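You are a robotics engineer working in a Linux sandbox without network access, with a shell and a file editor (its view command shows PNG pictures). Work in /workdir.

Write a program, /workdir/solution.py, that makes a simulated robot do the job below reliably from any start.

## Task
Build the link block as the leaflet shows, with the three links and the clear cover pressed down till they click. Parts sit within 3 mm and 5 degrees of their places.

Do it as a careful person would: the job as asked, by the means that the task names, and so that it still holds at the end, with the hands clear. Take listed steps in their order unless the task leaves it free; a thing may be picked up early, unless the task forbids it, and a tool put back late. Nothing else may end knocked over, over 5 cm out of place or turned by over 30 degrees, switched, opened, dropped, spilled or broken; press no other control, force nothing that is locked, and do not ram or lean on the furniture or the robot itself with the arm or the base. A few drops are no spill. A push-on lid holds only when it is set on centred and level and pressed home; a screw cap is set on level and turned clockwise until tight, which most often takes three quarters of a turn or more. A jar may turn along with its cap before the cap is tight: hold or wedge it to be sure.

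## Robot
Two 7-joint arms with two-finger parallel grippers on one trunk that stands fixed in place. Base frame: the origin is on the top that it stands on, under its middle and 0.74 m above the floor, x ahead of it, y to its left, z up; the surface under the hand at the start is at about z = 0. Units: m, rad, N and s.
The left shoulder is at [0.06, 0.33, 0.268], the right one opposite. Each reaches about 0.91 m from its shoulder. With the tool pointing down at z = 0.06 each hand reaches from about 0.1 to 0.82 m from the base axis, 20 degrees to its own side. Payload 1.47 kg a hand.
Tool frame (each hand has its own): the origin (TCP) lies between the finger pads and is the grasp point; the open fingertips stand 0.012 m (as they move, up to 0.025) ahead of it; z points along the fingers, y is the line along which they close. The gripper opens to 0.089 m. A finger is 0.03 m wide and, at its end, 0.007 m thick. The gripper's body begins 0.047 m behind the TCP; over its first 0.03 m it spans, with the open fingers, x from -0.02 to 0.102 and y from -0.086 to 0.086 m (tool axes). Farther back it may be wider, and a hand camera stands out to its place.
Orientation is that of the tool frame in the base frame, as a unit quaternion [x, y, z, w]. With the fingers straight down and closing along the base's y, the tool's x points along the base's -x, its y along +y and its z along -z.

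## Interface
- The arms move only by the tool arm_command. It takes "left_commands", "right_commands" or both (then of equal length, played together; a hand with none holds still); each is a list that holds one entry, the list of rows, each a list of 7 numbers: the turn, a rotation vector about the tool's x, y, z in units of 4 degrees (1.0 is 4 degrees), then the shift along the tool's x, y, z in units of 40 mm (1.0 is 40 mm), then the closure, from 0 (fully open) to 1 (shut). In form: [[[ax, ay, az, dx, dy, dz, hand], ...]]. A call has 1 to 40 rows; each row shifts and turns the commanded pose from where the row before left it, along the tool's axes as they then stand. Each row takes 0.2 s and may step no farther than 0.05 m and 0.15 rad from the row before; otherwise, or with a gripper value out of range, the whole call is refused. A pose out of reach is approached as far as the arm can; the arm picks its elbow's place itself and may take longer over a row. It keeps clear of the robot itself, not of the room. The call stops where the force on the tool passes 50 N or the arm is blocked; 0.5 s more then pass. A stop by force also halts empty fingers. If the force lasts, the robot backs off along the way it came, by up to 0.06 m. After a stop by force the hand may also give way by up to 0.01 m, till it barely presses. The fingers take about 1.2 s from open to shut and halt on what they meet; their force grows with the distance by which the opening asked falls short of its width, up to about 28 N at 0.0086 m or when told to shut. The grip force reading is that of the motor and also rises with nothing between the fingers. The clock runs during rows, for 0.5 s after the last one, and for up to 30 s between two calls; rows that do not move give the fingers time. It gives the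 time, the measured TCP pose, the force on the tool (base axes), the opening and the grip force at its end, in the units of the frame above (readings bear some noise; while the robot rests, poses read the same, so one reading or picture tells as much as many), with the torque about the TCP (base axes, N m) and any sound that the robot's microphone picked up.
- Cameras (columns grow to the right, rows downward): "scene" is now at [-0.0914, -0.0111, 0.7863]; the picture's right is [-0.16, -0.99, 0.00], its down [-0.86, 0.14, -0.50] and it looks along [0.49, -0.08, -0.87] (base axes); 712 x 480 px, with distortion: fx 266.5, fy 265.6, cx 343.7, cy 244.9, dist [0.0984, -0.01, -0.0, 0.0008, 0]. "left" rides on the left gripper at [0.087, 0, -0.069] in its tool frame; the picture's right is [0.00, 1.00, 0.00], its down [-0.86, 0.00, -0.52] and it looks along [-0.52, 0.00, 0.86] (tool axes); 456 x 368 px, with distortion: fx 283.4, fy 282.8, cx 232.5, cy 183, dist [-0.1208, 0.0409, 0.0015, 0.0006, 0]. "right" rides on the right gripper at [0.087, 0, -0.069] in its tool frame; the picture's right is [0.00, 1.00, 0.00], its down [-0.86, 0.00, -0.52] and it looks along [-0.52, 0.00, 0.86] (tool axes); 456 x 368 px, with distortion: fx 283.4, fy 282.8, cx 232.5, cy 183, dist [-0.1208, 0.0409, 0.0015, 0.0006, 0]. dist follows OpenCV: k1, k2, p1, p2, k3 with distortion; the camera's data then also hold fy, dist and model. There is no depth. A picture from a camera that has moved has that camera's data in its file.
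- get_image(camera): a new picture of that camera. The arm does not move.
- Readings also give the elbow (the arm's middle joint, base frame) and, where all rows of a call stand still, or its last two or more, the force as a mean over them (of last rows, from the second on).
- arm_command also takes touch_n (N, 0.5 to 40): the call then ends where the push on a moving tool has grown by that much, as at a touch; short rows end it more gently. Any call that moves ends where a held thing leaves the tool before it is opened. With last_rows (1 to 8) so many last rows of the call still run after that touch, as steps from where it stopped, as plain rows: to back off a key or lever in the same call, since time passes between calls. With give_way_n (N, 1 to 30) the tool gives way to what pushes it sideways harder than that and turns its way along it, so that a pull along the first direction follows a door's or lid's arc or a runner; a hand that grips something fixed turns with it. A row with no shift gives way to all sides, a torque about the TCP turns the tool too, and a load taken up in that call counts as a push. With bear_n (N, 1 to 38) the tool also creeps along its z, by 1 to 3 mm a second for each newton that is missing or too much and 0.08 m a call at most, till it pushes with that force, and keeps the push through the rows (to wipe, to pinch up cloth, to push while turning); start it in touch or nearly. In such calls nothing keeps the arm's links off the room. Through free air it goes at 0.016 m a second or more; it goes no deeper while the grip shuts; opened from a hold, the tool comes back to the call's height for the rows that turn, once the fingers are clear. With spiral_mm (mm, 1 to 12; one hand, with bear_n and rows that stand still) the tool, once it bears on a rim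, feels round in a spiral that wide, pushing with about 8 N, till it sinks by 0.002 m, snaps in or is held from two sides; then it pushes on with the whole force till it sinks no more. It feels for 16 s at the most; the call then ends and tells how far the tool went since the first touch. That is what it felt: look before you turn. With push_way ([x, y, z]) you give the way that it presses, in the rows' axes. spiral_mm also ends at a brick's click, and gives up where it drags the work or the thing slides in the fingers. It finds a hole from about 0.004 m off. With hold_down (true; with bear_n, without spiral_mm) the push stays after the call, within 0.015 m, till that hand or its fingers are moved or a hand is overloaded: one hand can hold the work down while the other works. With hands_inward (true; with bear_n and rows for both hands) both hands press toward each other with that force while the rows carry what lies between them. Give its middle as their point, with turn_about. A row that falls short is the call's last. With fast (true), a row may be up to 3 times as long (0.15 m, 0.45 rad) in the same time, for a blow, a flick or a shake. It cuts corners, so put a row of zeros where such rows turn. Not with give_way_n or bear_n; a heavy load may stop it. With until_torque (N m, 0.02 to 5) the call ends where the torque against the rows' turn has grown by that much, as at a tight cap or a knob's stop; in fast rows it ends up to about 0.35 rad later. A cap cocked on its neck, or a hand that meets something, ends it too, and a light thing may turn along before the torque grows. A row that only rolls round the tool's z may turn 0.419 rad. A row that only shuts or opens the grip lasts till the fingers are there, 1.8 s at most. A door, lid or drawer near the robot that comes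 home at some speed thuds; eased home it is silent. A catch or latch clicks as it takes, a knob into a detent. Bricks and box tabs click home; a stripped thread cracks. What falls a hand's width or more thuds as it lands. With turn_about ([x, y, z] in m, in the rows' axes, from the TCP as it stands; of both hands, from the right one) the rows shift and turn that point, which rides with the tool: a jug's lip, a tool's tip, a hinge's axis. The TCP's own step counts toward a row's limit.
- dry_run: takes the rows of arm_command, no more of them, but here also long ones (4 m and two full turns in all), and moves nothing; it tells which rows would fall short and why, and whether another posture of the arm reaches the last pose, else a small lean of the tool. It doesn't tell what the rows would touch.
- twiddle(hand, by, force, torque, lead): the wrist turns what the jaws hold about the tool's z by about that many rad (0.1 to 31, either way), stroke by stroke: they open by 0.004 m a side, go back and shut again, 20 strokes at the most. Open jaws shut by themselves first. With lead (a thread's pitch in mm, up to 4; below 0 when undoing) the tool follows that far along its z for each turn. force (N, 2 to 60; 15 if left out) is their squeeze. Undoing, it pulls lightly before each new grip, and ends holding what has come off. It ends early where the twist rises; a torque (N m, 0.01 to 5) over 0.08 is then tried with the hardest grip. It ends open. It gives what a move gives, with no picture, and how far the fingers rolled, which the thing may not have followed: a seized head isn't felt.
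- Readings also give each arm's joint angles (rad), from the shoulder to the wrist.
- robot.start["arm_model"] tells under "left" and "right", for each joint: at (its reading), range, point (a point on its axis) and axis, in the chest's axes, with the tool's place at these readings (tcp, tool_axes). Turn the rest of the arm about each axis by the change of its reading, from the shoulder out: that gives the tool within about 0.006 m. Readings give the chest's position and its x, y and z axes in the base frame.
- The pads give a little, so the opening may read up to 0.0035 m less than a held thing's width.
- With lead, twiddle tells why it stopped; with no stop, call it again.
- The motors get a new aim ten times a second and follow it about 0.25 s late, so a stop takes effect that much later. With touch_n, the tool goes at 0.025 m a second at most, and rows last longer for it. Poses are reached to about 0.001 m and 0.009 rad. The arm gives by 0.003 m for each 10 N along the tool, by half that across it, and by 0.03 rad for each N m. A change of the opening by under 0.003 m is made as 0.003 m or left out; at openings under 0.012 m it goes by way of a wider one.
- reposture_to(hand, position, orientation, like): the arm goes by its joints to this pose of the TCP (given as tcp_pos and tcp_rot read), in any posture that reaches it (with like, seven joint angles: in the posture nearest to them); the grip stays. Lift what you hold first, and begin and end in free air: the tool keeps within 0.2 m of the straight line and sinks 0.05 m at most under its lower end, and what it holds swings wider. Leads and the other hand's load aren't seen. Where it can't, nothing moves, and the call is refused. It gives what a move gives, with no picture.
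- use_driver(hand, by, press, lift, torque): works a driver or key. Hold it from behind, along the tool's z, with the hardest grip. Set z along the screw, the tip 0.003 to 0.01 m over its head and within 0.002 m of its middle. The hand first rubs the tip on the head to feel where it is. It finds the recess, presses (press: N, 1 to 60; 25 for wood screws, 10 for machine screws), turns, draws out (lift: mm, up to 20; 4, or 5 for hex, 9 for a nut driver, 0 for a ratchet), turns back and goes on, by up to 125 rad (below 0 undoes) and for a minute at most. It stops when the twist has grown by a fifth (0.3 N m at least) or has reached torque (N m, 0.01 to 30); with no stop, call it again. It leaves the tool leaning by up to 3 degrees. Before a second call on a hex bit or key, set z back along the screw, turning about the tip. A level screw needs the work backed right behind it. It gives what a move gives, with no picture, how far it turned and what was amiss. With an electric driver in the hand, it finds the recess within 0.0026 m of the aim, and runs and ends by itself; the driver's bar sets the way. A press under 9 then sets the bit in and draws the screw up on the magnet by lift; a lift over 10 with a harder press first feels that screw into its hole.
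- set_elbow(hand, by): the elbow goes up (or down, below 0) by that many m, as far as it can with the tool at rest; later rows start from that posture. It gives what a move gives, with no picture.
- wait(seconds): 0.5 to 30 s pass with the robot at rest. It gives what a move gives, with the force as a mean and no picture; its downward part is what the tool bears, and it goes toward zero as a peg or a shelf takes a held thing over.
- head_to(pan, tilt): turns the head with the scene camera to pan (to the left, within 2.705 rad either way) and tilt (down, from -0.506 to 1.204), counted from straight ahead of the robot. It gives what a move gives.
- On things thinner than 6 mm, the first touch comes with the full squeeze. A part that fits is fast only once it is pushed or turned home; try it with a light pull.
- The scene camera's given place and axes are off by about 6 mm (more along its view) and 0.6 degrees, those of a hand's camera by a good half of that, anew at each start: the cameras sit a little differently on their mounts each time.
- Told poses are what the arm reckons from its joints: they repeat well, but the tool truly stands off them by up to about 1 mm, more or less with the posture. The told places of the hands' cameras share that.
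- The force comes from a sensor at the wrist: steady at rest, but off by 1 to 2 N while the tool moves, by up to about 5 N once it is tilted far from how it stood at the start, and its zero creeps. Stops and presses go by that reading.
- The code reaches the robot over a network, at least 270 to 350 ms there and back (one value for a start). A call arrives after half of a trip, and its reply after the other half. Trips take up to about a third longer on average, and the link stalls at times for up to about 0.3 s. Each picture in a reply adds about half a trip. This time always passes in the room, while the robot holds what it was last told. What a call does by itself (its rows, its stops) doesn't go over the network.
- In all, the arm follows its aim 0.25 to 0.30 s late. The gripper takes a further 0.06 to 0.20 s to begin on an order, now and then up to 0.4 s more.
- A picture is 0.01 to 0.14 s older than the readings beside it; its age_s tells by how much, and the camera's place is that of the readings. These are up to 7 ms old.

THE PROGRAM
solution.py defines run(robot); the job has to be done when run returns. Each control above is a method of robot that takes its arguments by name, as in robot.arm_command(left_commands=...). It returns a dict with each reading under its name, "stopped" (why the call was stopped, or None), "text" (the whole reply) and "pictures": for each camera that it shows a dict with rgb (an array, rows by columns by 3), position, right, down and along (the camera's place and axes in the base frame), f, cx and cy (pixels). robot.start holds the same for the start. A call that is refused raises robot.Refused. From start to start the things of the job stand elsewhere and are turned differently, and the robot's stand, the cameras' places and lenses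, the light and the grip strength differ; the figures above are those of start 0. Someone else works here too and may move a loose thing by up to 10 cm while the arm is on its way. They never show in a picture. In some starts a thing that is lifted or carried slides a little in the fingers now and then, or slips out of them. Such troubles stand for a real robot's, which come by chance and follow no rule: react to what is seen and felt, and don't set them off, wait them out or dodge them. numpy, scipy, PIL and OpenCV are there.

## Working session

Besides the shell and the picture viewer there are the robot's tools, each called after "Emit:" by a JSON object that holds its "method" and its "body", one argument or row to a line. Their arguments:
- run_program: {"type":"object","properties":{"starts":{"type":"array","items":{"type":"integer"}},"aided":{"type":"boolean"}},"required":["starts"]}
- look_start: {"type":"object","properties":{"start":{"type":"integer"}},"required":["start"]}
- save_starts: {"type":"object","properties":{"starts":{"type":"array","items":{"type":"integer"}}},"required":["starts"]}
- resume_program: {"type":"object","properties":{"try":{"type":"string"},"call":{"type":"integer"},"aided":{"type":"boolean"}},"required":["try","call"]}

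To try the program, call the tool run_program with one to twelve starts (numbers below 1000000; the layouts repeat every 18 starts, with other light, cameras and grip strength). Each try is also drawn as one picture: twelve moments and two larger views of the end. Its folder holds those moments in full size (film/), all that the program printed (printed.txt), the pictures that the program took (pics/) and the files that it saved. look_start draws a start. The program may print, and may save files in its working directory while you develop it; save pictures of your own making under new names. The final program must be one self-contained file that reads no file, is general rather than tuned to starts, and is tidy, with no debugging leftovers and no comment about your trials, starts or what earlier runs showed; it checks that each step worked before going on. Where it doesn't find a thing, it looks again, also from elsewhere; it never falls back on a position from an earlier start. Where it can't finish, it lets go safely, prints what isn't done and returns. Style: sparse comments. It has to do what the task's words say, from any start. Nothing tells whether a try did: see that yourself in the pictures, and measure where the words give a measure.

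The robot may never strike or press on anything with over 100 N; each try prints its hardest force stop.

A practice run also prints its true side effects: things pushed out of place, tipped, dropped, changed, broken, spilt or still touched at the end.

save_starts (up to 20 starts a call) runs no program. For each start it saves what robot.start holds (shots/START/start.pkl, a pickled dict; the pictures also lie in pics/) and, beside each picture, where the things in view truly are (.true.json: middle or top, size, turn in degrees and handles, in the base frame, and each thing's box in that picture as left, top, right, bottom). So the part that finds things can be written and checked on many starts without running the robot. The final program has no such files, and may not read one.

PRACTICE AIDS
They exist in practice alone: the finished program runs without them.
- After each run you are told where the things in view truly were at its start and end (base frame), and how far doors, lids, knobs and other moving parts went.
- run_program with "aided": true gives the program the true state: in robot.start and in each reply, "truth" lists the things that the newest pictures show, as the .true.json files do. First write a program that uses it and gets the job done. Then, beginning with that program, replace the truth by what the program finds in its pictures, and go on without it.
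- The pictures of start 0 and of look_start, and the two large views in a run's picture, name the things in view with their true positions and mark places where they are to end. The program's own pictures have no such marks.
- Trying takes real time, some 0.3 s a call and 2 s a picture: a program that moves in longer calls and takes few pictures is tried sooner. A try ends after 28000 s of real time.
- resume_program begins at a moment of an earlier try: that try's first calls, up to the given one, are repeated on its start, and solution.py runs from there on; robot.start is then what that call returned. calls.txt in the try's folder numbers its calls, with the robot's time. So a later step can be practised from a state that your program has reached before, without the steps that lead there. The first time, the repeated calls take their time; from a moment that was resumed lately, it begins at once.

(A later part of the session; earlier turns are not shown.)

```bash
cd /workdir && cat dev/p1_geom.py dev/p0_dev.py
```

```text
"""Builds the link block: six fork terminals, three links, two barriers and the clear cover."""
import contextlib
import functools
import itertools
import math

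import cv2
import numpy as np
from scipy import ndimage
from scipy.spatial import ConvexHull
from scipy.spatial.transform import Rotation

MM = 0.001
UP = np.array([0.0, 0.0, 1.0])


class Trouble(Exception):
    """A step did not work."""


class NoWay(Trouble):
    """The arm has no clear way to a pose."""


# ---------------------------------------------------------------- poses

def shift(x=0.0, y=0.0, z=0.0):
    pose = np.eye(4)
    pose[:3, 3] = x, y, z
    return pose


def spin(vector):
    pose = np.eye(4)
    pose[:3, :3] = cv2.Rodrigues(np.asarray(vector, float))[0]
    return pose


def turn(axis, degrees):
    return spin(np.eye(3)["xyz".index(axis)] * math.radians(degrees))


def flat(x, y, z, degrees):
    return shift(x, y, z) @ turn("z", degrees)


def pointing_down(position, yaw=0.0, lean=0.0):
    """Tool pose; the camera faces along yaw, and lean swings the fingers that way too."""
    return flat(*position, yaw) @ turn("y", 180 - lean)


def raised(pose, height):
    return shift(z=height) @ pose


def backed(pose, distance):
    return pose @ shift(z=-distance)


def inverse(pose):
    out = np.eye(4)
    out[:3, :3] = pose[:3, :3].T
    out[:3, 3] = -pose[:3, :3].T @ pose[:3, 3]
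    return out


def apply(pose, points):
    return np.asarray(points) @ pose[:3, :3].T + pose[:3, 3]


def rotvec(pose):
    return Rotation.from_matrix(pose[..., :3, :3]).as_rotvec()


def heading(vector):
    return math.degrees(math.atan2(vector[1], vector[0]))


def wrap(angle, period=360.0):
    return (angle + period / 2) % period - period / 2


def angle_between(a, b):
    return math.degrees(math.acos(np.clip(np.dot(a, b), -1, 1)))


def gap(a, b):
    """Distance (m) and angle (degrees) between two poses."""
    return np.linalg.norm(a[:3, 3] - b[:3, 3]), math.degrees(np.linalg.norm(rotvec(inverse(a) @ b)))


def unit(vectors):
    return vectors / np.maximum(np.linalg.norm(vectors, axis=-1, keepdims=True), 1e-12)


def moved_planes(pose, planes):
    return planes @ inverse(pose)


# ---------------------------------------------------------------- shapes

class Solid:
    """A convex body, given by its corners in mm."""

    def __init__(self, corners, colour=None):
        self.corners = np.array(corners, float) * MM
        self.colour = colour
        hull = ConvexHull(self.corners)
        self.planes = hull.equations[np.unique(hull.equations.round(6) + 0.0, axis=0, return_index=True)[1]]
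        self.edges = []
        for i, others in enumerate(hull.neighbors):
            for j in others[others > i]:
                normals = hull.equations[[i, j], :3]
                if normals[0] @ normals[1] < 0.9999:
                    ends = sorted(set(hull.simplices[i]) & set(hull.simplices[j]))
                    self.edges.append((*self.corners[ends], *normals))


def box(x, y, z, colour=None):
    spans = [span if isinstance(span, tuple) else (-span, span) for span in (x, y, z)]
    return Solid(list(itertools.product(*spans)), colour)


def ring(x, y, z, radius, count=24):
    angles = np.arange(count) * 2 * math.pi / count
    return [(x + radius * math.cos(a), y + radius * math.sin(a), z) for a in angles]


def rectangle(x, y, z, half_x, half_y):
    return [(x + i * half_x, y + j * half_y, z) for i, j in ((-1, -1), (1, -1), (1, 1), (-1, 1))]


import pickle, re, time, sys
np.set_printoptions(precision=1, suppress=True, linewidth=250)
_NOTES = None
_STATE = dict(n=0, t=0.0)
def note(*a):
    global _NOTES
    if _NOTES is None: _NOTES = open('notes.txt', 'w')
    print('%d/%.0f' % (_STATE['n'], _STATE['t']), *[round(float(x), 2) if isinstance(x, np.floating) else x for x in a], file=_NOTES, flush=True)
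def fixstr(F): return f'{F[:3,3]*1000} {np.round(np.degrees(rotvec(F)),2).tolist()}'
def delta(a, b, axes=np.eye(4)):
    R = axes[:3, :3]
    d = (b[:3, 3] - a[:3, 3]) @ R * 1000; r = np.degrees(rotvec(b @ inverse(a))) @ R
    return '(%.1f %.1f %.1f|%.1f %.1f %.1f)' % (*d, *r)
def tail(r): return ' | '.join(l for l in r['text'].split('\n') if l and not re.match(r'(left_|right_|chest|head|time_s|left joints|right joints)', l))[:300]
class Logged:
    def __init__(self, robot):
        self._r, self.start, self.Refused = robot, robot.start, robot.Refused
        self._f = open('log.txt', 'w'); self._p = open('replies.pkl', 'wb'); self._h = 'left'
        pickle.dump(('start', {}, dict(robot.start)), self._p)
    def __getattr__(self, name):
        def call(**kw):
            short = {k: (f'{len(v[0])} rows sum {np.round(np.sum(v[0], 0)[:6], 2).tolist()} c={v[0][-1][6]:.2f}' if k.endswith('commands') else np.round(v, 2).tolist() if isinstance(v, list) else v) for k, v in kw.items()}
            _STATE['n'] += 1
            try: r = getattr(self._r, name)(**kw)
            except self.Refused as e:
                print(_STATE['n'], name, short, 'REFUSED', e, file=self._f, flush=True); pickle.dump((name, kw, str(e)), self._p); self._p.flush(); raise
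            pickle.dump((name, kw, dict(r)), self._p); self._p.flush()
            _STATE['t'] = r.get('time_s', _STATE['t'])
            h = self._h = kw.get('hand') or ('left' if 'left_commands' in kw else 'right' if 'right_commands' in kw else self._h)
            st = f"t={r['time_s']:.1f} {np.array(r[h + '_tcp_pos']) * 1000} q{np.round(r[h + '_joint angles'], 2).tolist()} w={r[h + '_gripper_width'] * 1000:.1f} F{np.array(r[h + '_ft_force'])}" if 'left_tcp_pos' in r else ''
            print(_STATE['n'], name, short, st, tail(r) if name != 'get_image' else '', file=self._f, flush=True)
            return r
        return call

import os
def HOOK(*starts): return any(os.getcwd().endswith('start%d' % n) for n in starts)
```

```bash
cd /workdir && cat dev/p2_vision.py
```

```text
# ---------------------------------------------------------------- the things

class Kind:
    """What one sort of thing looks like: convex solids, and marks drawn on upward faces."""

    def __init__(self, name, solids, step, marks=(), clear=False):
        self.name, self.solids, self.clear = name, solids, clear
        self.corners = np.vstack([solid.corners for solid in solids])
        self.low, self.high = self.corners.min(0), self.corners.max(0)
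        self.middle = (self.low + self.high) / 2
        self.radius = np.linalg.norm(self.high - self.middle)
        plain = len(solids) == 1 and len(solids[0].planes) == 6
        self.block = (solids[0] if plain else box(*zip(self.low / MM, self.high / MM))).planes
        spans = [np.linspace(a, b, math.ceil((b - a) / 0.022) + 1) for a, b in zip(self.low, self.high)]
        self.filling = np.array([(*point, 0.002) for point in itertools.product(*spans)])
        edges = [edge for solid in solids for edge in solid.edges]
        for mark in marks:
            mark = np.array(mark) * MM
            edges += [(a, b, UP, -UP) for a, b in zip(mark, np.roll(mark, 1, 0))]
        samples = []
        for a, b, first, second in edges:
            count = max(1, round(np.linalg.norm(b - a) / MM / step))
            samples += [(a + (b - a) * (i + 0.5) / count, unit(b - a), first, second) for i in range(count)]
        self.points, self.tangents, self.first, self.second = np.array(samples).transpose(1, 0, 2)
        self.sharp = (self.first * self.second).sum(1) < 0.85


def prong(side):
    outline = ((1.6, 36), (8.2, 36), (8.2, 50), (6.3, 50), (1.6, 45.3))
    return Solid([(x, side * y, z) for x in (-6, 6) for y, z in outline], "gold")


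def cylinder(radius, bottom, top, colour):
    return Solid(ring(0, 0, bottom, radius) + ring(0, 0, top, radius), colour)


HOLES = [(x, y) for y in (22, -22) for x in (-52, 0, 52)]
TERMINAL = Kind("terminal", [cylinder(7, 0.4, 34, "gold"), box(7, 8.2, (34, 36), "gold"), prong(1), prong(-1)], 1.8)
LINK = Kind("link", [box(1.5, 31, (0, 20), "copper"), box(6.8, 21.8, (18.2, 35.8), "red")], 1.6)
BARRIER = Kind("barrier", [box(2, 34, (0, 74), "blue")], 1.4)
KNOB = Kind("knob", [cylinder(13.3, 91.5, 104.3, "dark")], 4, clear=True)
COVER = Kind("cover", [box(83.1, 43.1, (0, 84)), *KNOB.solids], 4, clear=True)
OPENINGS = [ring(x, y, 28, 7.87, 12) for x, y in HOLES] + [rectangle(x, 0, 28, 2.25, 34.6) for x in (-26, 26)]
BASE = Kind("base", [box(97.4, 51.6, (0, 8.5), "white"), box(80, 40, (8.5, 28), "brown")], 4, OPENINGS)
BOARD = Kind("board", [box(130, 100, (0, 18), "dark")], 8)
LEAFLET = Kind("leaflet", [Solid(rectangle(0, 0, 0, 210, 97) + rectangle(0, 0, 265, 210, 2), "white")], 12)
PILLAR = Kind("pillar", [Solid(ring(0, 0, 0, 64, 12) + ring(0, 0, 260, 60, 12), "white")], 50)


def assembly(fitted):
    """The base and the parts in it as one kind of thing."""
    solids = [Solid(apply(seat, solid.corners) / MM, solid.colour) for kind, seat in fitted for solid in kind.solids]
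    return Kind("base", BASE.solids + solids, 4, OPENINGS)


class Thing:
    def __init__(self, kind, pose, doubtful=True):
        self.kind, self.pose, self.doubtful = kind, pose, doubtful
        self.views = {}

    @property
    def middle(self):
        return apply(self.pose, self.kind.middle)

    @property
    def block(self):
        return moved_planes(self.pose, self.kind.block)

    def bodies(self):
        """The planes of its opaque solids."""
        return [moved_planes(self.pose, solid.planes) for solid in self.kind.solids if solid.colour]


def hidden(eye, points, bodies, margin):
    """Which points lie behind or inside convex bodies that are grown by the margin."""
    out = np.zeros(len(points), bool)
    for planes in bodies:
        distance = planes[:, :3] @ eye + planes[:, 3] - margin
        rate = (points - eye) @ planes[:, :3].T
        at = -distance / np.where(abs(rate) < 1e-12, 1e-12, rate)
        out |= np.where(rate < 0, at, 0).max(1) < np.where(rate < 0, 1, at).min(1).clip(max=1)
    return out


# ---------------------------------------------------------------- pictures

def finger_solids(width):
    half, tip = width / 2 / MM, fingertip(width) / MM
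    solids = []
    for side in (-1, 1):
        pad = [(x, half + y, tip - z) for x in (-15, 15) for y in (0, 7) for z in (0, 42)]
        back = [(x, half + y, tip - z) for x in (-8, 8) for y in (7, 12.5) for z in (7, 42)]
        lever = [(x, y, z) for x in (-18, 18)
                 for y, z in ((half + 1, tip - 42), (half + 19, tip - 36), (46 + 0.9 * half, tip - 72), (62, -75),
                              (6, -50))]
        solids += [Solid(np.array(corners) * (1, side, 1)) for corners in (pad, back, lever)]
    return solids


def sample(image, pixels):
    pixels = pixels.astype(np.float32)
    return cv2.remap(image, pixels[..., 0], pixels[..., 1], cv2.INTER_LINEAR)


def ramp(value, zero, one):
    return np.clip((value - zero) / (one - zero), 0, 1)


def colour_maps(rgb):
    """How much each pixel looks like each colour, with the green mat as the reference."""
    level = np.log(rgb + 8)
    red, blue, light = level[..., 0] - level[..., 1], level[..., 2] - level[..., 1], level.max(2)
    mat = (red < -0.1) & (blue < -0.04) & (blue > -0.35) & (light > 4)
    if mat.mean() < 0.03:
        red, blue, light = red + 0.16, blue + 0.19, light - 4.85
    else:
        red, blue, light = (channel - np.median(channel[mat]) for channel in (red, blue, light))
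    warmth = red + 0.45 * blue
    white = ramp(np.hypot(red - 0.21, blue - 0.08), 0.2, 0.12) * ramp(light, 0, 0.25)
    glare = white * ramp(light, 0.3, 0.5)
    return {
        "gold": np.maximum(ramp(blue, -0.03, -0.18) * ramp(red, 0.08, 0.16) * ramp(warmth, 0.48, 0.36), 0.5 * glare),
        "red": ramp(red, 0.5, 0.66) * ramp(blue, -0.18, -0.08),
        "copper": np.maximum(ramp(warmth, 0.22, 0.38) * ramp(blue, 0.02, -0.08), 0.8 * glare),
        "blue": ramp(blue, 0.24, 0.36),
        "brown": ramp(red, 0.22, 0.29) * ramp(red, 0.72, 0.6) * ramp(blue, -0.15, -0.05),
        "dark": ramp(np.hypot(red - 0.17, blue - 0.15), 0.13, 0.08) * ramp(light, 0.15, -0.05),
        "white": white}


class View:
    """One picture of a hand's camera."""

    def __init__(self, picture, arm):
        self.arm, self.tool = arm, arm.pose
        self.told = shift(*picture["position"])
        self.told[:3, :3] = Rotation.from_matrix(
            np.array([picture[axis] for axis in ("right", "down", "along")]).T).as_matrix()
        self.focal = np.array([picture["f"], picture.get("fy", picture["f"])])
        self.centre = np.array([picture["cx"], picture["cy"]])
        self.distortion = [*picture.get("dist", ()), 0, 0, 0, 0, 0][:5]
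        self.rgb = cv2.GaussianBlur(np.asarray(picture["rgb"], np.float32), (0, 0), 0.6)
        self.colours = colour_maps(self.rgb)
        yellow = (self.colours["gold"] > 0.6).astype(np.uint8)
        blobs = ndimage.label(yellow)[0]
        wide = cv2.distanceTransform(yellow, cv2.DIST_L2, 3) > 0.017 * self.focal[0] / self.told[2, 3]
        self.cloth = np.isin(blobs, blobs[wide])
        self.colours["gold"][ndimage.binary_dilation(self.cloth, iterations=2)] = 0
        self.size = np.array(self.rgb.shape[1::-1])
        self.hand = finger_solids(arm.width)
        self.fingers = [moved_planes(arm.pose, solid.planes) for solid in self.hand]
        if gap(arm.pose, arm.other.pose)[0] < 0.25:
            self.fingers += [moved_planes(arm.other.pose, solid.planes) for solid in finger_solids(arm.other.width)]

    @property
    def pose(self):
        return self.told @ self.arm.camera_fix

    def project(self, points):
        local = apply(inverse(self.pose), points)
        depth = np.maximum(local[..., 2], 1e-6)
        x, y = local[..., 0] / depth, local[..., 1] / depth
        k1, k2, p1, p2, k3 = self.distortion
        r2 = np.minimum(x * x + y * y, 2.0)
        scale = 1 + r2 * (k1 + r2 * (k2 + r2 * k3))
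        bent = np.stack([x * scale + 2 * p1 * x * y + p2 * (r2 + 2 * x * x),
                         y * scale + p1 * (r2 + 2 * y * y) + 2 * p2 * x * y], -1)
        return np.where(r2[..., None] < 2, bent * self.focal + self.centre, -999.0)

    def inside(self, pixels, border=0):
        return ((pixels > border) & (pixels < self.size - 1 - border)).all(-1)

    def sight(self, things):
        """A mask of the pixels that neither the fingers, nor a yellow cloth, nor the things cover."""
        mask = (~self.cloth).astype(np.float32)
        shapes = [(self.tool, solid) for solid in self.hand]
        shapes += [(thing.pose, solid) for thing in things for solid in thing.kind.solids if solid.colour]
        for pose, solid in shapes:
            ends = np.array([edge[:2] for edge in solid.edges])
            pixels = self.project(apply(pose, np.linspace(ends[:, 0], ends[:, 1], 24).reshape(-1, 3)))
            pixels = pixels[pixels[:, 0] > -999]
            if len(pixels) > 2:
                cv2.fillConvexPoly(mask, cv2.convexHull(pixels.round().astype(np.int32)), 0)
        return cv2.erode(mask, np.ones((5, 5)))

    def edges(self, thing, bodies, reach):
        """Points on the thing's visible edges, their pixel rates, and the picture's edges across each."""
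        kind, eye = thing.kind, self.pose[:3, 3]
        sight = unit(apply(inverse(thing.pose), eye) - kind.points)
        first, second = (kind.first * sight).sum(1), (kind.second * sight).sum(1)
        facing = np.minimum(first, second) > 0.12
        if kind.clear:
            facing |= (np.maximum(first, second) < -0.12) & (kind.points[:, 2] < 0.09)
        use = np.flatnonzero((first * second < 0) | kind.sharp & facing)
        points = apply(thing.pose, kind.points[use])
        pixels = self.project(points)
        keep = self.inside(pixels, reach + 2)
        keep[keep] = ~(hidden(eye, points[keep], thing.bodies(), -0.2 * MM)
                       | hidden(eye, points[keep], bodies, MM) | hidden(eye, points[keep], self.fingers, 1.5 * MM))
        points, pixels, use = points[keep], pixels[keep], use[keep]
        steps = np.arange(-reach - 1, reach + 1.1, 0.5)
        if not len(points):
            return points, points, *np.zeros((2, 0, len(steps) - 4))
        rates = (self.project(points[:, None] + 1e-5 * np.eye(3)) - pixels[:, None]) / 1e-5
        along = unit(np.einsum("nij,ni->nj", rates, kind.tangents[use] @ thing.pose[:3, :3].T))
        across = along[:, ::-1] * (1, -1)
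        rays = pixels[:, None] + steps[:, None] * across[:, None]
        profile = sum(sample(self.rgb, rays + side * along[:, None]) for side in (-1.2, 0, 1.2)) / 3
        slope = np.linalg.norm(profile[:, 2:] - profile[:, :-2], axis=2)
        before, middle, after = slope[:, :-2], slope[:, 1:-1], slope[:, 2:]
        peak = (middle > before) & (middle >= after)
        offsets = steps[2:-2] + 0.25 * (before - after) / np.where(peak, before + after - 2 * middle, np.inf)
        faint = (1.5 + 0.012 * profile[:, 2:-2].mean(2)) * (1 if kind.clear else 2.5)
        strength = peak * middle ** 2 / (middle ** 2 + faint ** 2) * np.sqrt(middle / (middle.max(1, keepdims=True) + 1e-6))
        return points, np.einsum("nij,nj->ni", rates, across), offsets, strength


def bodies_near(thing, things):
    return [planes for other in things if other is not thing
            and np.linalg.norm(other.middle - thing.middle) < other.kind.radius + thing.kind.radius + 0.1
            for planes in other.bodies()]


def support(thing, views, others=(), both_ways=False):
    """The share of the thing's edge points that meet an edge in the pictures;
    with both_ways, the lesser share of those that fix it along its x and along its y."""
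    bodies = bodies_near(thing, others)
    found = [view.edges(thing, bodies, 2)[1:] for view in views]
    rates, offsets, strength = (np.vstack(column) for column in zip(*found))
    hits = (strength * np.exp(-0.5 * (offsets / 0.8) ** 2)).max(1, initial=0)
    weights = (unit(rates) @ thing.pose[:3, :2]) ** 2 if both_ways else np.ones((len(hits), 1))
    return (hits @ weights / (weights.sum(0) + 1)).min()


def refine(things, views, spread, reaches=(4, 2, 1.5), others=(), axes=np.eye(3), lens=None):
    """Fits things to the pictures' edges. Spread (mm, degrees) tells how far each may move along and about the axes;
    lens tells the same for the views' camera."""
    spreads = np.array([spread] * len(things) + [lens or [0] * 6], float) * np.repeat([MM, math.pi / 180], 3)
    free = np.flatnonzero(spreads)
    stiffness = np.diag(spreads.ravel()[free] ** -2.0)
    total = np.zeros(len(free))
    for reach in reaches:
        rows, offsets, strengths = [], [], []
        for index, thing in enumerate(things):
            bodies = bodies_near(thing, [*things, *others])
            for view in views:
                points, rates, offset, strength = view.edges(thing, bodies, math.ceil(reach + 1))
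                row = np.zeros((len(points), *spreads.shape))
                row[:, index] = np.hstack([rates @ axes, np.cross(points - thing.middle, rates) @ axes])
                camera = view.pose
                row[:, -1] = -np.hstack([rates @ camera[:3, :3], np.cross(points - camera[:3, 3], rates) @ camera[:3, :3]])
                rows.append(row.reshape(len(points), spreads.size)[:, free])
                offsets.append(offset)
                strengths.append(strength)
        rows, offsets, strengths = np.vstack(rows), np.vstack(offsets), np.vstack(strengths)
        step = np.zeros(len(free))
        for width in np.geomspace(0.7, 0.35, 10) * reach:
            weights = strengths * np.exp(-0.5 * ((offsets - (rows @ step)[:, None]) / width) ** 2)
            weights /= weights.sum(1, keepdims=True) + 0.15
            normal = rows.T @ (rows * weights.sum(1)[:, None]) / 4 + stiffness
            step = np.linalg.solve(normal, rows.T @ (weights * offsets).sum(1) / 4 - stiffness @ total)
        total += step
        steps = np.zeros(spreads.shape)
        steps.flat[free] = step
        for thing, move in zip(things, steps):
            middle = thing.middle
            thing.pose = shift(*middle + axes @ move[:3]) @ spin(axes @ move[3:]) @ shift(*-middle) @ thing.pose
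        if lens:
            views[0].arm.camera_fix = views[0].arm.camera_fix @ shift(*steps[-1, :3]) @ spin(steps[-1, 3:])
```

```bash
cd /workdir && cat dev/p3_find.py
```

```text
# ---------------------------------------------------------------- finding things

TABLE = (0.04, -0.66), (0.66, 0.56)


def cloud(xs, ys, zs):
    spans = [span if isinstance(span, tuple) else sorted({-span, span}) for span in (xs, ys, zs)]
    return list(itertools.product(*spans))


# Where each sort of thing has a colour (weights above 0) and where it has not.
TEMPLATES = {
    TERMINAL: [("gold", 0.5, cloud(3, 3, (6, 16, 27))), ("gold", 0.5, cloud(4, 5, (38, 46))),
               ("gold", -0.5, ring(0, 0, 10, 16, 6) + ring(0, 0, 42, 17, 6))],
    LINK: [("red", 0.85, cloud(3.5, (-18, -6, 6, 18), (22, 32))), ("copper", 0.25, cloud(0, (-27, -9, 9, 27), (4, 14))),
           ("red", -0.6, cloud(13, 10, (27,)) + cloud(0, 28, (30,)) + cloud(0, 10, (11, 43)))],
    BARRIER: [("blue", 1.0, cloud(0, (-30, -10, 10, 30), (20, 45, 70))),
              ("blue", -0.5, cloud(8, 20, (72,)) + cloud(0, 41, (30, 66)) + cloud(0, 20, (82,)))],
    BASE: [("brown", 0.6, cloud((-73, -38, -13, 13, 38, 73), (-34, 0, 34), (28,))),
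           ("white", 0.4, cloud(90, (-25, 0, 25), (8,)) + cloud((-60, -20, 20, 60), 47, (8,))),
           ("brown", -0.5, cloud(88, (-25, 0, 25), (28,)) + cloud((-60, -20, 20, 60), 48, (28,)))],
    BOARD: [("dark", 1.0, cloud(124, (-80, -30, 30, 80), (18,)) + cloud((-110, -55, 0, 55, 110), (-94, 0, 94), (18,))),
            ("dark", -0.8, cloud(138, (-80, -30, 30, 80), (12,)) + cloud((-110, -55, 0, 55, 110), 108, (12,)))],
    LEAFLET: [("white", 1.0, cloud((-200, -100, 0, 100, 200), (-94,), (8,)) + cloud((-200, 0, 200), (-80,), (48,))),
              ("white", -0.8, cloud((-200, -100, 0, 100, 200), (-108,), (0,)) + cloud(222, (-90, -80), (32,)))],
    COVER: [("lengthwise", 0.6, cloud((-72, -48, -24, 0, 24, 48, 72), 43, (0, 84))),
            ("crosswise", 0.4, cloud(83, (-33, -11, 11, 33), (0, 84))),
            ("upward", 0.4, cloud(83, 43, (10, 31, 53, 74)))]}

# The ways in which each can rest: its tilt, how far it is sunk into a board, and the turn after which it looks alike.
RESTS = {
    TERMINAL: [(turn("x", 0), 0, 15), (turn("x", 0), 14, 15), (turn("y", 90), 0, 360), (turn("x", 180), 0, 15)],
    LINK: [(turn("y", 0), 0, 180), (turn("y", 0), 14, 180), (turn("y", 90), 0, 360), (turn("y", 180), 0, 180)],
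    BARRIER: [(turn("y", 0), 14, 180), (turn("y", 0), 0, 180), (turn("y", 90), 0, 180)],
    COVER: [(turn("x", 90), 0, 180), (turn("x", 0), 0, 180), (turn("y", 90), 0, 180), (turn("x", 169), 0, 360),
            (turn("x", 79), 0, 360), (turn("y", 10) @ turn("x", 90), 0, 360)]}

SURE = {TERMINAL: 0.9, LINK: 0.85, BARRIER: 1.0, COVER: 1.15, BASE: 0.35, BOARD: 0.45, LEAFLET: 0.35}


class Scan:
    """What all views show on level slices over an area, fine enough for one kind of thing."""

    def __init__(self, kind, views, known, area):
        self.cell = cell = float(np.clip(kind.radius / 14, 0.003, 0.006 if kind is not COVER else 0.0035))
        self.views, self.border = views, math.ceil((kind.radius + 0.025) / cell) + 1
        spans = [np.arange(low - self.border * cell, high + self.border * cell, cell) for low, high in zip(*area)]
        self.grid = np.stack(np.meshgrid(*spans, indexing="ij"), -1)
        self.places = self.cut(self.grid)
        self.masks = [view.sight([thing for thing in known if thing.kind is not BOARD]) for view in views]
        self.slices = {}

    def cut(self, image, i=0, j=0):
        return image[self.border + i:image.shape[0] - self.border + i, self.border + j:image.shape[1] - self.border + j]

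    def slice(self, colour, level):
        """The mean of a colour over the views; with no colour, the edges' direction as a doubled angle."""
        if (colour, level) not in self.slices:
            points = np.dstack([self.grid, np.full(self.grid.shape[:2], level * self.cell)])
            total, count = 0, 0.3 if colour else 1.0
            for view, mask in zip(self.views, self.masks):
                pixels = view.project(points)
                seen = sample(mask, pixels)
                if colour:
                    total = total + seen * sample(view.colours[colour], pixels)
                else:
                    seen = cv2.erode(seen, np.ones((3, 3)))
                    image = sample(view.rgb, pixels)
                    slope = cv2.Sobel(image, -1, 0, 1) + 1j * cv2.Sobel(image, -1, 1, 0)
                    total = total - seen * (slope ** 2).sum(2) / ((abs(slope) ** 2).sum(2) + 1200)
                count = count + seen
            self.slices[colour, level] = total / count
        return self.slices[colour, level]

    def score(self, template, pose):
        total = np.zeros(self.places.shape[:2], np.float32)
        for colour, weight, points in template:
            factor = weight / len(points)
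            if colour in DIRECTIONS:
                x, y, z = pose[:3, DIRECTIONS.index(colour)]
                if abs(z) > 0.5:
                    continue
                colour, factor = None, factor * complex(x, -y) ** 2
            cells = np.round(apply(pose, np.array(points) * MM) / self.cell).astype(int)
            total += (factor * sum(self.cut(self.slice(colour, k), i, j) for i, j, k in cells)).real
        return total


DIRECTIONS = "lengthwise", "crosswise", "upward"


def ground_levels(places, known):
    """The heights that a thing may rest on, each with the places where it is found."""
    levels = {0: np.ones(places.shape[:2], bool)}
    for thing in known:
        if thing.kind in (BOARD, BASE):
            local = abs((places - thing.pose[:2, 3]) @ thing.pose[:2, :2]) - thing.kind.high[:2]
            top = round(thing.kind.high[2] / MM)
            levels[0] &= local.max(-1) > -0.01
            levels[top] = levels.get(top, False) | (local.max(-1) < 0.008)
    return levels


def resting(kind, tilt):
    """The pose in which a thing so tilted stands on the table at the origin."""
    pose = tilt @ shift(*-kind.middle)
    return raised(pose, -apply(pose, kind.corners)[:, 2].min())


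def guesses(kind, views, known, count, area=TABLE):
    """Rough poses from the template, the best first."""
    scan, found = Scan(kind, views, known, area), []
    for tilt, sunk, span in RESTS.get(kind, [(np.eye(4), 0, 360 if kind is LEAFLET else 180)]):
        rest = resting(kind, tilt)
        yaws = np.linspace(0, span, math.ceil(math.radians(span) * kind.radius / scan.cell / 1.5), endpoint=False)
        for level, allowed in ground_levels(scan.places, known if kind in RESTS else []).items():
            if sunk and level != 18 or level and kind is COVER and span > 180 or not allowed.any():
                continue
            poses = [flat(0, 0, (level - sunk) * MM, yaw) @ rest for yaw in yaws]
            scores = np.array([scan.score(TEMPLATES[kind], pose) for pose in poses]) * allowed
            best = scores.max(0)
            peaks = (best == ndimage.maximum_filter(best, int(0.8 * kind.radius / scan.cell))) & (best > 0.05)
            found += [(best[i, j], shift(*scan.places[i, j]) @ poses[scores[:, i, j].argmax()])
                      for i, j in np.argwhere(peaks)]
    found.sort(key=lambda entry: -entry[0])
    return found[:count]


def tumbled(kind, views, known, count, area):
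    """Rough poses in any attitude, also on top of other things, the best first."""
    scan, found = Scan(kind, views, known, area), []
    for attitude in Rotation.random(500, random_state=0).as_rotvec():
        poses = [raised(resting(kind, spin(attitude)), height) for height in np.arange(0, 0.09, 0.006)]
        scores = np.array([scan.score(TEMPLATES[kind], pose) for pose in poses])
        level, i, j = np.unravel_index(scores.argmax(), scores.shape)
        found.append((scores.max(), shift(*scan.places[i, j]) @ poses[level]))
    return sorted(found, key=lambda entry: -entry[0])[:count]


def colour_match(thing, views, others=()):
    """How well the colours at the thing's place fit its template."""
    bodies, total = bodies_near(thing, others), 0.0
    for colour, weight, points in TEMPLATES[thing.kind]:
        points, values = apply(thing.pose, np.array(points) * MM), []
        for view in views:
            pixels = view.project(points)
            seen = view.inside(pixels) & ~hidden(view.pose[:3, 3], points, bodies + view.fingers, MM)
            values += list(sample(view.colours[colour], pixels[None])[0][seen])
        total += weight * sum(values) / (len(values) + 0.1 * len(points))
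    return total


def turned(pose, point, rotation):
    return pose @ shift(*point) @ rotation @ shift(*-np.array(point))


def variants(kind, pose):
    """The poses that the template cannot tell from this one."""
    if kind is TERMINAL and abs(pose[2, 2]) > 0.7:
        return [pose @ turn("z", angle) for angle in range(0, 180, 30)]
    if kind is TERMINAL:
        return [turned(pose, kind.middle, turn("x", flip) @ turn("z", angle)) for flip in (0, 180) for angle in (0, 90)]
    if kind is BARRIER and pose[2, 2] < -0.1:
        return [turned(pose, kind.middle, turn("x", 180))]
    if kind is COVER:
        ends = (0, 90, 180, 270) if abs(pose[2, 0]) < 0.7 else (0, 180)
        return [turned(pose, (0, 0, 0.0425), turn("x", angle)) for angle in ends]
    return [pose]


def quality(thing, views, others=()):
    if thing.kind is COVER:
        return 1.6 * support(thing, views, others) + 0.8 * support(Thing(KNOB, thing.pose), views, others)
    return support(thing, views, others) + colour_match(thing, views, others)


def best_fit(kind, starts, views, spread, others, measure=quality):
    """The score and the pose of the best fit from several first poses."""
    fits = []
    for pose in starts:
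        thing = Thing(kind, pose)
        refine([thing], views, spread, (7, 4, 2, 1.5), others)
        fits.append((measure(thing, views, others), thing.pose))
    return max(fits, key=lambda fit: fit[0])


def around(pose, step):
    return [shift(x, y) @ pose for x, y in ((0, 0), (step, 0), (-step, 0), (0, step), (0, -step))]


def settle(kind, pose, views, others):
    """The best fit near a rough pose; it leans only where that clearly fits better."""
    fits = []
    for variant in variants(kind, pose):
        thing = Thing(kind, variant)
        refine([thing], views, (6, 6, 6, 4, 4, 6) if kind is COVER else (5, 5, 0, 0, 0, 15), (5, 3, 1.5), others)
        fits.append((quality(thing, views, others), thing))
    score, thing = max(fits, key=lambda fit: fit[0])
    if len(views) > 2 and kind in RESTS:
        leaning = Thing(kind, thing.pose)
        refine([leaning], views, (4, 4, 4, 8, 8, 8), (4, 3, 1.5), others)
        bonus = quality(leaning, views, others) - (0.0 if kind is COVER else 0.08)
        if bonus > score:
            return bonus, leaning
    return score, thing


def overlap(first, second):
    """Whether two things would take up the same room."""
    def core(thing):
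        return apply(thing.pose, thing.kind.middle + 0.5 * (thing.kind.corners - thing.kind.middle))
    return any((core(a) @ b.block[:, :3].T + b.block[:, 3]).max(1).min() < 0 for a, b in ((first, second), (second, first)))


def apart(things, known):
    """Those of the things that overlap neither an earlier one nor a known one of their kind."""
    kept = []
    for thing in things:
        if not any(other.kind is thing.kind and overlap(thing, other) for other in [*kept, *known]):
            kept.append(thing)
    return kept


def find(kind, views, known, count, hints=()):
    """The parts of a kind that show clearly, the surest first, and the places that may hold further ones."""
    rough = [Thing(kind, pose) for _, pose in guesses(kind, views, known, 3 + 5 * count)]
    fits = [settle(kind, pose, views, known) for pose in [*(thing.pose for thing in rough), *hints]]
    for score, thing in fits: thing.score = score  # DEV
    clear = apart([thing for score, thing in sorted(fits, key=lambda fit: -fit[0]) if score > SURE[kind]], known)
    return clear, apart(rough, [*clear, *known])


def identify(part, views, known):
    """The score and the pose of what close views show at the part's place, however it lies."""
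    kind, area = part.kind, (part.middle[:2] - 0.035, part.middle[:2] + 0.035)
    starts = [part.pose] + [pose for _, pose in guesses(kind, views, known, 5, area)]
    fits = [settle(kind, pose, views, known) for pose in starts]
    fits = [(score, thing.pose) for score, thing in fits]
    if kind is not COVER:
        for _, rough in tumbled(kind, views, known, 8, area):
            score, pose = best_fit(kind, variants(kind, rough), views, (5, 5, 5, 12, 12, 12), known)
            fits.append((score - 0.1, pose))
    return max((fit for fit in fits if apart([Thing(kind, fit[1])], known)), key=lambda fit: fit[0], default=(0, None))


def find_large(kind, views, known, count):
    rough = guesses(kind, views, known, 3 * count)
    return apart([Thing(kind, pose) for score, pose in rough if score > SURE[kind]], [])[:count]


def label_contrast(base, views):
    """How much more the base's -y side shows the pale label than its +y side."""
    total = 0.0
    for view, side in itertools.product(views, (-1, 1)):
        eye = view.pose[:3, 3]
        if side * unit(apply(inverse(base.pose), eye) - (0, side * 0.04, 0.017))[1] < 0.25:
            continue
        spots = np.array([-70, -62, -54, 54, 62, 70, *range(-36, 37, 8)])
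        points = apply(base.pose, np.array([(x, side * 40, 17) for x in spots]) * MM)
        pixels = view.project(points)
        seen = view.inside(pixels, 2) & ~hidden(eye, points, view.fingers, MM)
        label, plain = seen & (abs(spots) < 42), seen & (abs(spots) > 42)
        if label.sum() > 4 and plain.sum() > 2:
            light = np.log(sample(view.rgb, pixels[None])[0][:, 1] + 8)
            total -= side * (np.median(light[label]) - np.median(light[plain]) - 0.15)
    return total
```

```bash
cd /workdir && cat dev/p4_arm.py
```

```text
# ---------------------------------------------------------------- arms

FULL_WIDTH = 0.0888
FOOT_RADIUS = 0.077
SAG = 0.008  # how far a load may slide down between the fingers
WORKING_RANGE = np.array([(-2.2, 2.2), (-2, 2), (-1.8, 1.8), (0, 3.2), (-2.3, 2.3), (-0.9, 3), (-3.1, 3.1)])
CAMERA_MOUNT = shift(0.087, 0, -0.069) @ turn("y", -31.2) @ turn("z", 90)


def fingertip(width):
    return math.sqrt(0.055 ** 2 - (width / 2 - 0.0092) ** 2) - 0.0295


def hand_spheres(width):
    """Spheres (x, y, z, radius) that fill the gripper; the fingers come first."""
    half, tip = width / 2 / MM, fingertip(width) / MM
    one_side = [(x, half + 3.5, tip - z, 3.7) for x in (-11.7, -4, 4, 11.7) for z in (3.3, 11, 19, 28, 37)]
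    one_side += [(x, half + 9, tip - z, 4) for x in (-4.5, 4.5) for z in (11, 20, 30)]
    one_side += [(x, half + 11, tip - 46, 9) for x in (-6, 6)]
    one_side += [(0, half + 24, tip - 58, 10), (0, 46 + 0.6 * half, tip - 70 - 0.15 * half, 13)]
    one_side += [(0, 35, -67, 23), (0, 26, -100, 31)]
    middle = [(0, 0, -68, 23), (0, 0, -100, 33), (0, 0, -140, 44), (-42, 0, -96, 20), (-42, 0, -116, 20),
              (87, 0, -76, 22), (58, 0, -100, 13)]
    return np.array([(x, side * y, z, r) for x, y, z, r in one_side for side in (-1, 1)] + middle) * MM


def clearance(spheres, blocks, floor=0.0):
    """Least room between spheres (..., n, 4) and convex blocks (k, 6, 4) or the floor."""
    room = spheres[..., 2] - floor
    if len(blocks):
        outside = spheres[..., :3] @ blocks[..., :3].reshape(-1, 3).T + blocks[..., 3].ravel()
        room = np.minimum(room, outside.reshape(*room.shape, -1, 6).max(-1).min(-1))
    return (room - spheres[..., 3]).min(-1)


def carried(poses, spheres):
    poses = np.asarray(poses)
    centres = spheres[:, :3] @ poses[:, :3, :3].transpose(0, 2, 1) + poses[:, None, :3, 3]
    return np.concatenate([centres, np.broadcast_to(spheres[:, 3:], (*centres.shape[:2], 1))], -1)


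def sphere_gap(first, second):
    distance = np.linalg.norm(first[..., None, :3] - second[:, :3], axis=-1)
    return (distance - first[..., None, 3] - second[:, 3]).min((-1, -2))


def line(start, end, step=0.045, degrees=8.0, long_way=False):
    """Poses from start to end; the tool rolls about its own axis while that axis swings."""
    relative = inverse(start) @ end
    axis = np.cross(UP, relative[:3, 2])
    swing = unit(axis) * math.atan2(np.linalg.norm(axis), relative[2, 2])
    roll = heading((spin(-swing) @ relative)[:3, 0])
    if long_way:
        roll -= math.copysign(360, roll)
    way = end[:3, 3] - start[:3, 3]
    sweep = math.hypot(roll, math.degrees(np.linalg.norm(swing)))
    count = max(1, math.ceil(np.linalg.norm(way) / step), math.ceil(sweep / degrees))
    return [shift(*way * t) @ start @ spin(swing * t) @ turn("z", roll * t) for t in np.arange(1, count + 1) / count]


def polyline(poses, **options):
    return [pose for a, b in zip(poses, poses[1:]) for pose in line(a, b, **options)]


def between(first, second):
    return np.linspace(first, second, max(6, int(abs(second - first).max() / 0.06)))


class Arm:
    """One arm: its kinematics, its readings and its plain moves."""

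    def __init__(self, robot, name):
        self.robot, self.name = robot, name
        start = robot.start
        model = start["arm_model"][name]
        chest = shift(*start["chest position"])
        chest[:3, :3] = np.array(start["chest axes"]).T
        self.zero = np.array(model["at"])
        self.limits = np.clip(model["range"], WORKING_RANGE[:, :1], WORKING_RANGE[:, 1:])
        self.points = apply(chest, model["point"])
        self.axes = unit(np.array(model["axis"]) @ chest[:3, :3].T)
        self.twists = np.zeros((7, 4, 4))
        self.twists[:, :3, :3] = np.cross(np.eye(3), self.axes[:, None])
        self.twists[:, :3, 3] = np.cross(self.points, self.axes)
        self.rest = shift(*model["tcp"])
        self.rest[:3, :3] = Rotation.from_matrix(np.array(model["tool_axes"]).T).as_matrix()
        self.rest = chest @ self.rest
        self.foot = self.points[0, :2]
        self.side = math.copysign(1, self.foot[1])
        self.camera_fix = np.eye(4)
        self.other = None
        self.held = self.grip = None
        self.misses = 0
        self.refused = []
        self.closure = 0.0
        self.heard = ""
        self.read(start)
        self.aim = self.pose
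        self.parking = 0.3, 0.57 * self.side, 0.32
        self.parked = self.postures(pointing_down(self.parking))[0]

    def read(self, reply):
        name = self.name
        self.pose = shift(*reply[name + "_tcp_pos"])
        self.pose[:3, :3] = Rotation.from_quat(reply[name + "_tcp_rot"]).as_matrix()
        self.joints = np.array(reply[name + "_joint angles"])
        self.width = reply[name + "_gripper_width"]
        self.force = np.array(reply[name + "_ft_force"])
        self.torque = np.array(reply[name + "_ft_torque"])

    def chain(self, joints):
        """Tool poses, joint points and joint axes for many postures."""
        angles = (np.atleast_2d(joints) - self.zero)[..., None, None]
        links = np.eye(4) + np.sin(angles) * self.twists + (1 - np.cos(angles)) * (self.twists @ self.twists)
        for i in range(1, 7):
            links[:, i] = links[:, i - 1] @ links[:, i]
        points = (links[..., :3, :3] @ self.points[..., None])[..., 0] + links[..., :3, 3]
        axes = (links[..., :3, :3] @ self.axes[..., None])[..., 0]
        return links[:, 6] @ self.rest, points, axes

    def solve(self, goal, joints, rounds):
        """Moves postures to the goal by least joint motion, as the arm itself does."""
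        joints = np.array(joints, float, ndmin=2)
        for left in range(rounds, -1, -1):
            tools, points, axes = self.chain(joints)
            error = np.hstack([goal[:3, 3] - tools[:, :3, 3], rotvec(goal @ tools.transpose(0, 2, 1))])
            reached = abs(error).max(1) < 5e-4
            if reached.all() or not left:
                return joints, reached
            jacobian = np.concatenate([np.cross(axes, tools[:, None, :3, 3] - points), axes], 2)
            square = jacobian.transpose(0, 2, 1) @ jacobian + 2e-5 * np.eye(6)
            step = (jacobian @ np.linalg.solve(square, error[..., None]))[..., 0]
            joints += step * np.minimum(1, 0.5 / np.maximum(abs(step).max(1, keepdims=True), 1e-9))

    def trace(self, joints, poses):
        """Postures along a path of rows, or None if the arm cannot follow it freely."""
        out, least = [joints], min(0.04, self.slack(joints) - 0.01)
        for pose in poses:
            joints, reached = self.solve(pose, joints, 4)
            if not reached[0] or self.slack(joints[0]) < least or abs(joints[0] - out[-1]).max() > 0.5:
                return None
            out.append(joints[0])
        return np.array(out)

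    def slack(self, joints):
        """How far postures are within the working range; the wrist bends backward only while it is hardly rolled."""
        wrist = np.maximum(joints[..., 5] - 0.1, 1.0 - abs(joints[..., 4]))
        return np.minimum(wrist, np.minimum(joints - self.limits[:, 0], self.limits[:, 1] - joints).min(-1))

    def strain(self, joints):
        """How poor postures are: a low elbow, a joint near its end, a straight elbow or wrist."""
        joints = np.atleast_2d(joints)
        elbow = self.chain(joints)[1][:, 3, 2]
        return (8 * np.maximum(0, 0.48 - elbow) + 5 * np.maximum(0, 0.25 - self.slack(joints))
                + 3 * np.maximum(0, 0.9 - joints[:, 3]) + 1.5 * np.maximum(0, 0.45 - joints[:, 5]))

    def postures(self, goal):
        """Postures that reach the goal, the best first."""
        bearing = math.radians(heading(goal[:2, 3] - self.foot)) * self.axes[0, 2]
        seeds = [(bearing - 0.8 * twist, -0.4, twist, 2.3, roll, bend, 0)
                 for twist in (-0.9, -0.4, 0, 0.4, 0.9) for roll, bend in ((0, 1), (1.4, 1), (-1.4, 1), (0, -0.4))]
        joints, reached = self.solve(goal, seeds, 18)
        joints[:, 0::2] = wrap(joints[:, 0::2], 2 * math.pi)
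        joints = joints[reached & (self.slack(joints) > 0.06)]
        cost = self.strain(joints) + 0.3 * abs(joints[:, 2]) + 0.1 * abs(joints[:, 0])
        return joints[np.argsort(cost)]

    def body(self, joints, width):
        """Spheres of the arm's links and of its hand."""
        tools, points, _ = self.chain(joints)
        shoulder, elbow, wrist, flange = (points[:, i] for i in (1, 3, 4, 6))
        centres = [0.5 * (shoulder + elbow), elbow, 0.7 * elbow + 0.3 * wrist, 0.35 * elbow + 0.65 * wrist, wrist,
                   flange - 0.09 * tools[:, :3, 2], flange - 0.035 * tools[:, :3, 2]]
        radii = np.tile([[0.14], [0.105], [0.085], [0.075], [0.07], [0.055], [0.05]], (len(tools), 1, 1))
        return np.concatenate([np.stack(centres, 1), radii], -1), carried(tools, hand_spheres(width))

    def trunk_room(self, spheres):
        """Room between spheres and both arms' feet and the camera mast."""
        rooms = []
        for centre, radius, top in ((self.foot, FOOT_RADIUS, 0.3), (self.other.foot, FOOT_RADIUS, 0.3),
                                    ((-0.03, 0.0), 0.075, 0.8)):
            beside = np.linalg.norm(spheres[..., :2] - centre, axis=-1)
            rooms.append(np.hypot(beside, np.maximum(0, spheres[..., 2] - top)) - radius - spheres[..., 3])
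        return np.min(rooms, 0).min(-1)

    def fits(self, joints, blocks, margin, width=None, other=None):
        """Whether all postures keep the arm and its load clear; other is the second arm's posture."""
        links, hand = self.body(joints, self.width if width is None else width)
        if self.trunk_room(hand).min() < 0 or self.trunk_room(links[:, 4:]).min() < -0.02:
            return False
        if clearance(links, blocks).min() < 0.01 or clearance(hand, blocks).min() < margin:
            return False
        if other is not None:
            their_links, their_hand = (part[0] for part in self.other.body(other, self.other.width))
            if min(sphere_gap(links, np.vstack([their_links, their_hand])).min(),
                   sphere_gap(hand, their_links).min(), sphere_gap(hand, their_hand).min()) < 0.008:
                return False
        return True

    def send(self, poses, **options):
        """Plays rows through the poses and returns the last reply."""
        for first in range(0, len(poses), 40):
            rows = []
            for pose in poses[first:first + 40]:
                step = inverse(self.aim) @ pose
                rows.append([*map(float, np.degrees(rotvec(step)) / 4), *map(float, step[:3, 3] / 0.04),
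                             self.closure])
                self.aim = pose
            try:
                reply = self.robot.arm_command(**{self.name + "_commands": [rows]}, **options)
            except self.robot.Refused as refusal:
                raise Trouble(f"the {self.name} arm refused a move: {refusal}") from None
            self.take_in(reply, bool(options))
            if reply["stopped"]:
                break
        return reply

    def take_in(self, reply, pressed=False):
        self.read(reply)
        self.other.read(reply)
        self.heard += str(reply.get("heard") or "")
        distance, angle = gap(self.aim, self.pose)
        if pressed or reply["stopped"] or distance > 2 * MM or angle > 1.2:
            self.aim = self.pose

    def follow(self, poses):
        reply = self.send(poses)
        if not reply["stopped"] and 2 * MM < gap(poses[-1], self.pose)[0] < 0.03:
            reply = self.send(line(self.aim, poses[-1]))
        if reply["stopped"] or gap(poses[-1], self.pose)[0] > 0.012:
            raise Trouble(f"the {self.name} hand did not get where it should: {reply['stopped']}")

    def move(self, *poses, step=0.045):
        self.follow(polyline([self.aim, *poses], step=step))

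    def repose(self, joints, goal=None):
        goal = self.chain(joints)[0][0] if goal is None else goal
        try:
            reply = self.robot.reposture_to(
                hand=self.name, position=goal[:3, 3].tolist(), like=joints.tolist(),
                orientation=Rotation.from_matrix(goal[:3, :3]).as_quat().tolist())
        except self.robot.Refused:
            note('REFUSED', self.joints.round(2).tolist(), joints.round(2).tolist())  # DEV
            self.refused += [joints, self.joints] if len(self.refused) > 1 else [joints]
            return False
        self.aim = goal
        self.take_in(reply)
        if reply["stopped"]:
            raise Trouble(f"the {self.name} arm was stopped: {reply['stopped']}")
        return True

    def set_width(self, width):
        self.closure = float(np.clip(1 - width / FULL_WIDTH, 0, 1))
        return self.send([self.aim])

    def feel(self, newtons, *poses):
        """Goes slowly through the poses from where the tool really is; tells whether it met something."""
        self.aim = self.pose
        return bool(self.send(polyline([self.aim, *poses], step=0.005), touch_n=newtons)["stopped"])

    def press(self, newtons, rows=6, **options):
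        """Bears straight down."""
        return self.send([self.aim] * rows, bear_n=newtons, push_way=(-self.aim[2, :3]).tolist(), **options)

    def check_hold(self):
        if self.held and self.width < 0.5 * self.grip.width:
            name, self.held = self.held.kind.name, None
            raise Trouble(f"the {name} has left the fingers")

    def look(self):
        return View(self.robot.get_image(camera=self.name)["pictures"][self.name], self)

    # Travel

    def passable(self, joints, blocks):
        if not self.fits(joints, blocks, 0.008, other=self.other.joints):
            return False
        if not self.held:
            return True
        load = carried(self.chain(joints)[0] @ self.held.pose, self.held.kind.filling)
        return (min(clearance(load, blocks).min(), clearance(load - (0, 0, SAG, 0), blocks).min()) > 0.008
                and self.trunk_room(load).min() > -0.006)

    def goes_on(self, joints, goal, onward, strain=9.0):
        trace = self.trace(joints, polyline([goal, *onward]))
        return (trace is not None and self.strain(trace).max() < strain
                and self.fits(trace, np.zeros((0, 6, 4)), -1.0))

    def effort(self, poses, blocks, width, alone=True):
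        """The strain of following the poses in a good posture; infinite if there is none."""
        for joints in self.postures(poses[0])[:5]:
            trace = self.trace(joints, polyline(poses))
            if trace is not None and self.fits(trace, blocks, -1.0, width, self.other.parked if alone else None):
                return self.strain(trace).max()
        return math.inf

    def row_way(self, goal, onward, blocks):
        """A path of rows to the goal that is clear and ends in a good posture."""
        low = max(self.aim[2, 3], goal[2, 3])
        for height in (None, low, low + 0.04, low + 0.1):
            ends = [pose if height is None else raised(pose, height - pose[2, 3]) for pose in (self.aim, goal)]
            for long_way in (False, True):
                poses = line(*ends, long_way=long_way)
                if ends[0][2, 3] > self.aim[2, 3] + MM:
                    poses = line(self.aim, ends[0]) + poses
                if ends[1][2, 3] > goal[2, 3] + MM:
                    poses += line(ends[1], goal)
                trace = self.trace(self.joints, poses) if len(poses) < 40 else None
                if trace is None:
                    continue
                limit = max(0.5, self.strain(self.joints)[0] + 0.1) if len(poses) < 8 else 0.5
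                if (self.strain(trace[-1])[0] < limit and self.passable(trace[1:], blocks)
                        and self.goes_on(trace[-1], goal, onward, limit + 0.5)):
                    return poses
        return None

    def swing_ok(self, first, second, blocks):
        """Whether the straight way in joint space is clear and stays near the tool's straight line."""
        if any(min(abs(first - joints).max(), abs(second - joints).max()) < 0.03 for joints in self.refused):
            return False
        joints = between(first, second)
        places = self.chain(joints)[0][:, :3, 3]
        straight = np.linspace(places[0], places[-1], len(places))
        return (joints[:, 5].min() > 0.35 and np.linalg.norm(places - straight, axis=1).max() < 0.17
                and places[:, 2].min() > min(places[0, 2], places[-1, 2]) - 0.04
                and self.passable(joints[1:], blocks))

    def lifted(self, joints, blocks):
        """Clear steps up and toward the middle of the arm's range, each with the posture that it leads to."""
        pose = self.chain(joints)[0][0]
        outward = backed(pose, 0.15)[:2, 3] - self.foot
        pull = unit(outward) * (np.clip(np.linalg.norm(outward), 0.28, 0.38) - np.linalg.norm(outward))
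        high = max(0.12, 0.34 - pose[2, 3])
        level = spin(unit(np.cross(UP, pose[:3, 2])) * math.acos(min(1, -pose[2, 2])))
        upright = shift(*pose[:3, 3]) @ level @ shift(*-pose[:3, 3])
        options = [([], joints)]
        for steps in ([shift(z=0.06)], [shift(*pull, 0.03)], [shift(z=0.06), shift(*pull, 0.09)],
                      [shift(z=0.11), shift(*pull, high)], [shift(z=0.06), shift(*pull, 0.12) @ upright]):
            trace = self.trace(joints, polyline([pose] + [step @ pose for step in steps]))
            if trace is not None and self.passable(trace[1:], blocks):
                options.append((steps, trace[-1]))
        return options

    def swing(self, goal, target, blocks):
        """Goes to the target posture: rows out, joint moves across, rows in. False if there is no way."""
        def routes(first, last):
            mean = (first + last) / 2
            high = np.array([mean[0] + 0.8 * mean[2], -0.42, 0, 2.05, 0, 1.45, mean[6]])
            return [first, last], [first, mean, last], [first, high, last]

        ends = self.lifted(target, blocks)
        for _ in range(5):
            starts = self.lifted(self.joints, blocks)
            pairs = sorted(itertools.product(range(len(starts)), range(len(ends))), key=sum)
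            ways = ((starts[i][0], stops, ends[j][0]) for i, j in pairs for stops in routes(starts[i][1], ends[j][1]))
            for out, stops, into in ways:
                if all(self.swing_ok(a, b, blocks) for a, b in zip(stops, stops[1:])):
                    break
            else:
                return False
            if out:
                self.move(*[step @ self.aim for step in out])
            poses = [step @ goal for step in into[::-1]] + [goal]
            if all(self.repose(joints) for joints in stops[1:-1]) and self.repose(stops[-1], poses[0]):
                if into:
                    self.move(*poses[1:])
                return True
        return False

    def travel(self, goal, blocks, onward=()):
        """Goes through free air to the goal, in a posture from which the onward poses can be followed."""
        self.refused = []
        poses = self.row_way(goal, onward, blocks)
        if poses:
            return self.follow(poses)
        postures = self.postures(goal)
        cost = 0.4 * np.arange(len(postures)) ** 0.5 + 0.3 * abs(postures - self.joints).max(1, initial=0)
        for target in postures[np.argsort(cost + self.strain(postures))][:12]:
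            if self.goes_on(target, goal, onward) and self.passable(target, blocks) and self.swing(goal, target, blocks):
                return
        raise NoWay(f"the {self.name} hand finds no clear way")
```

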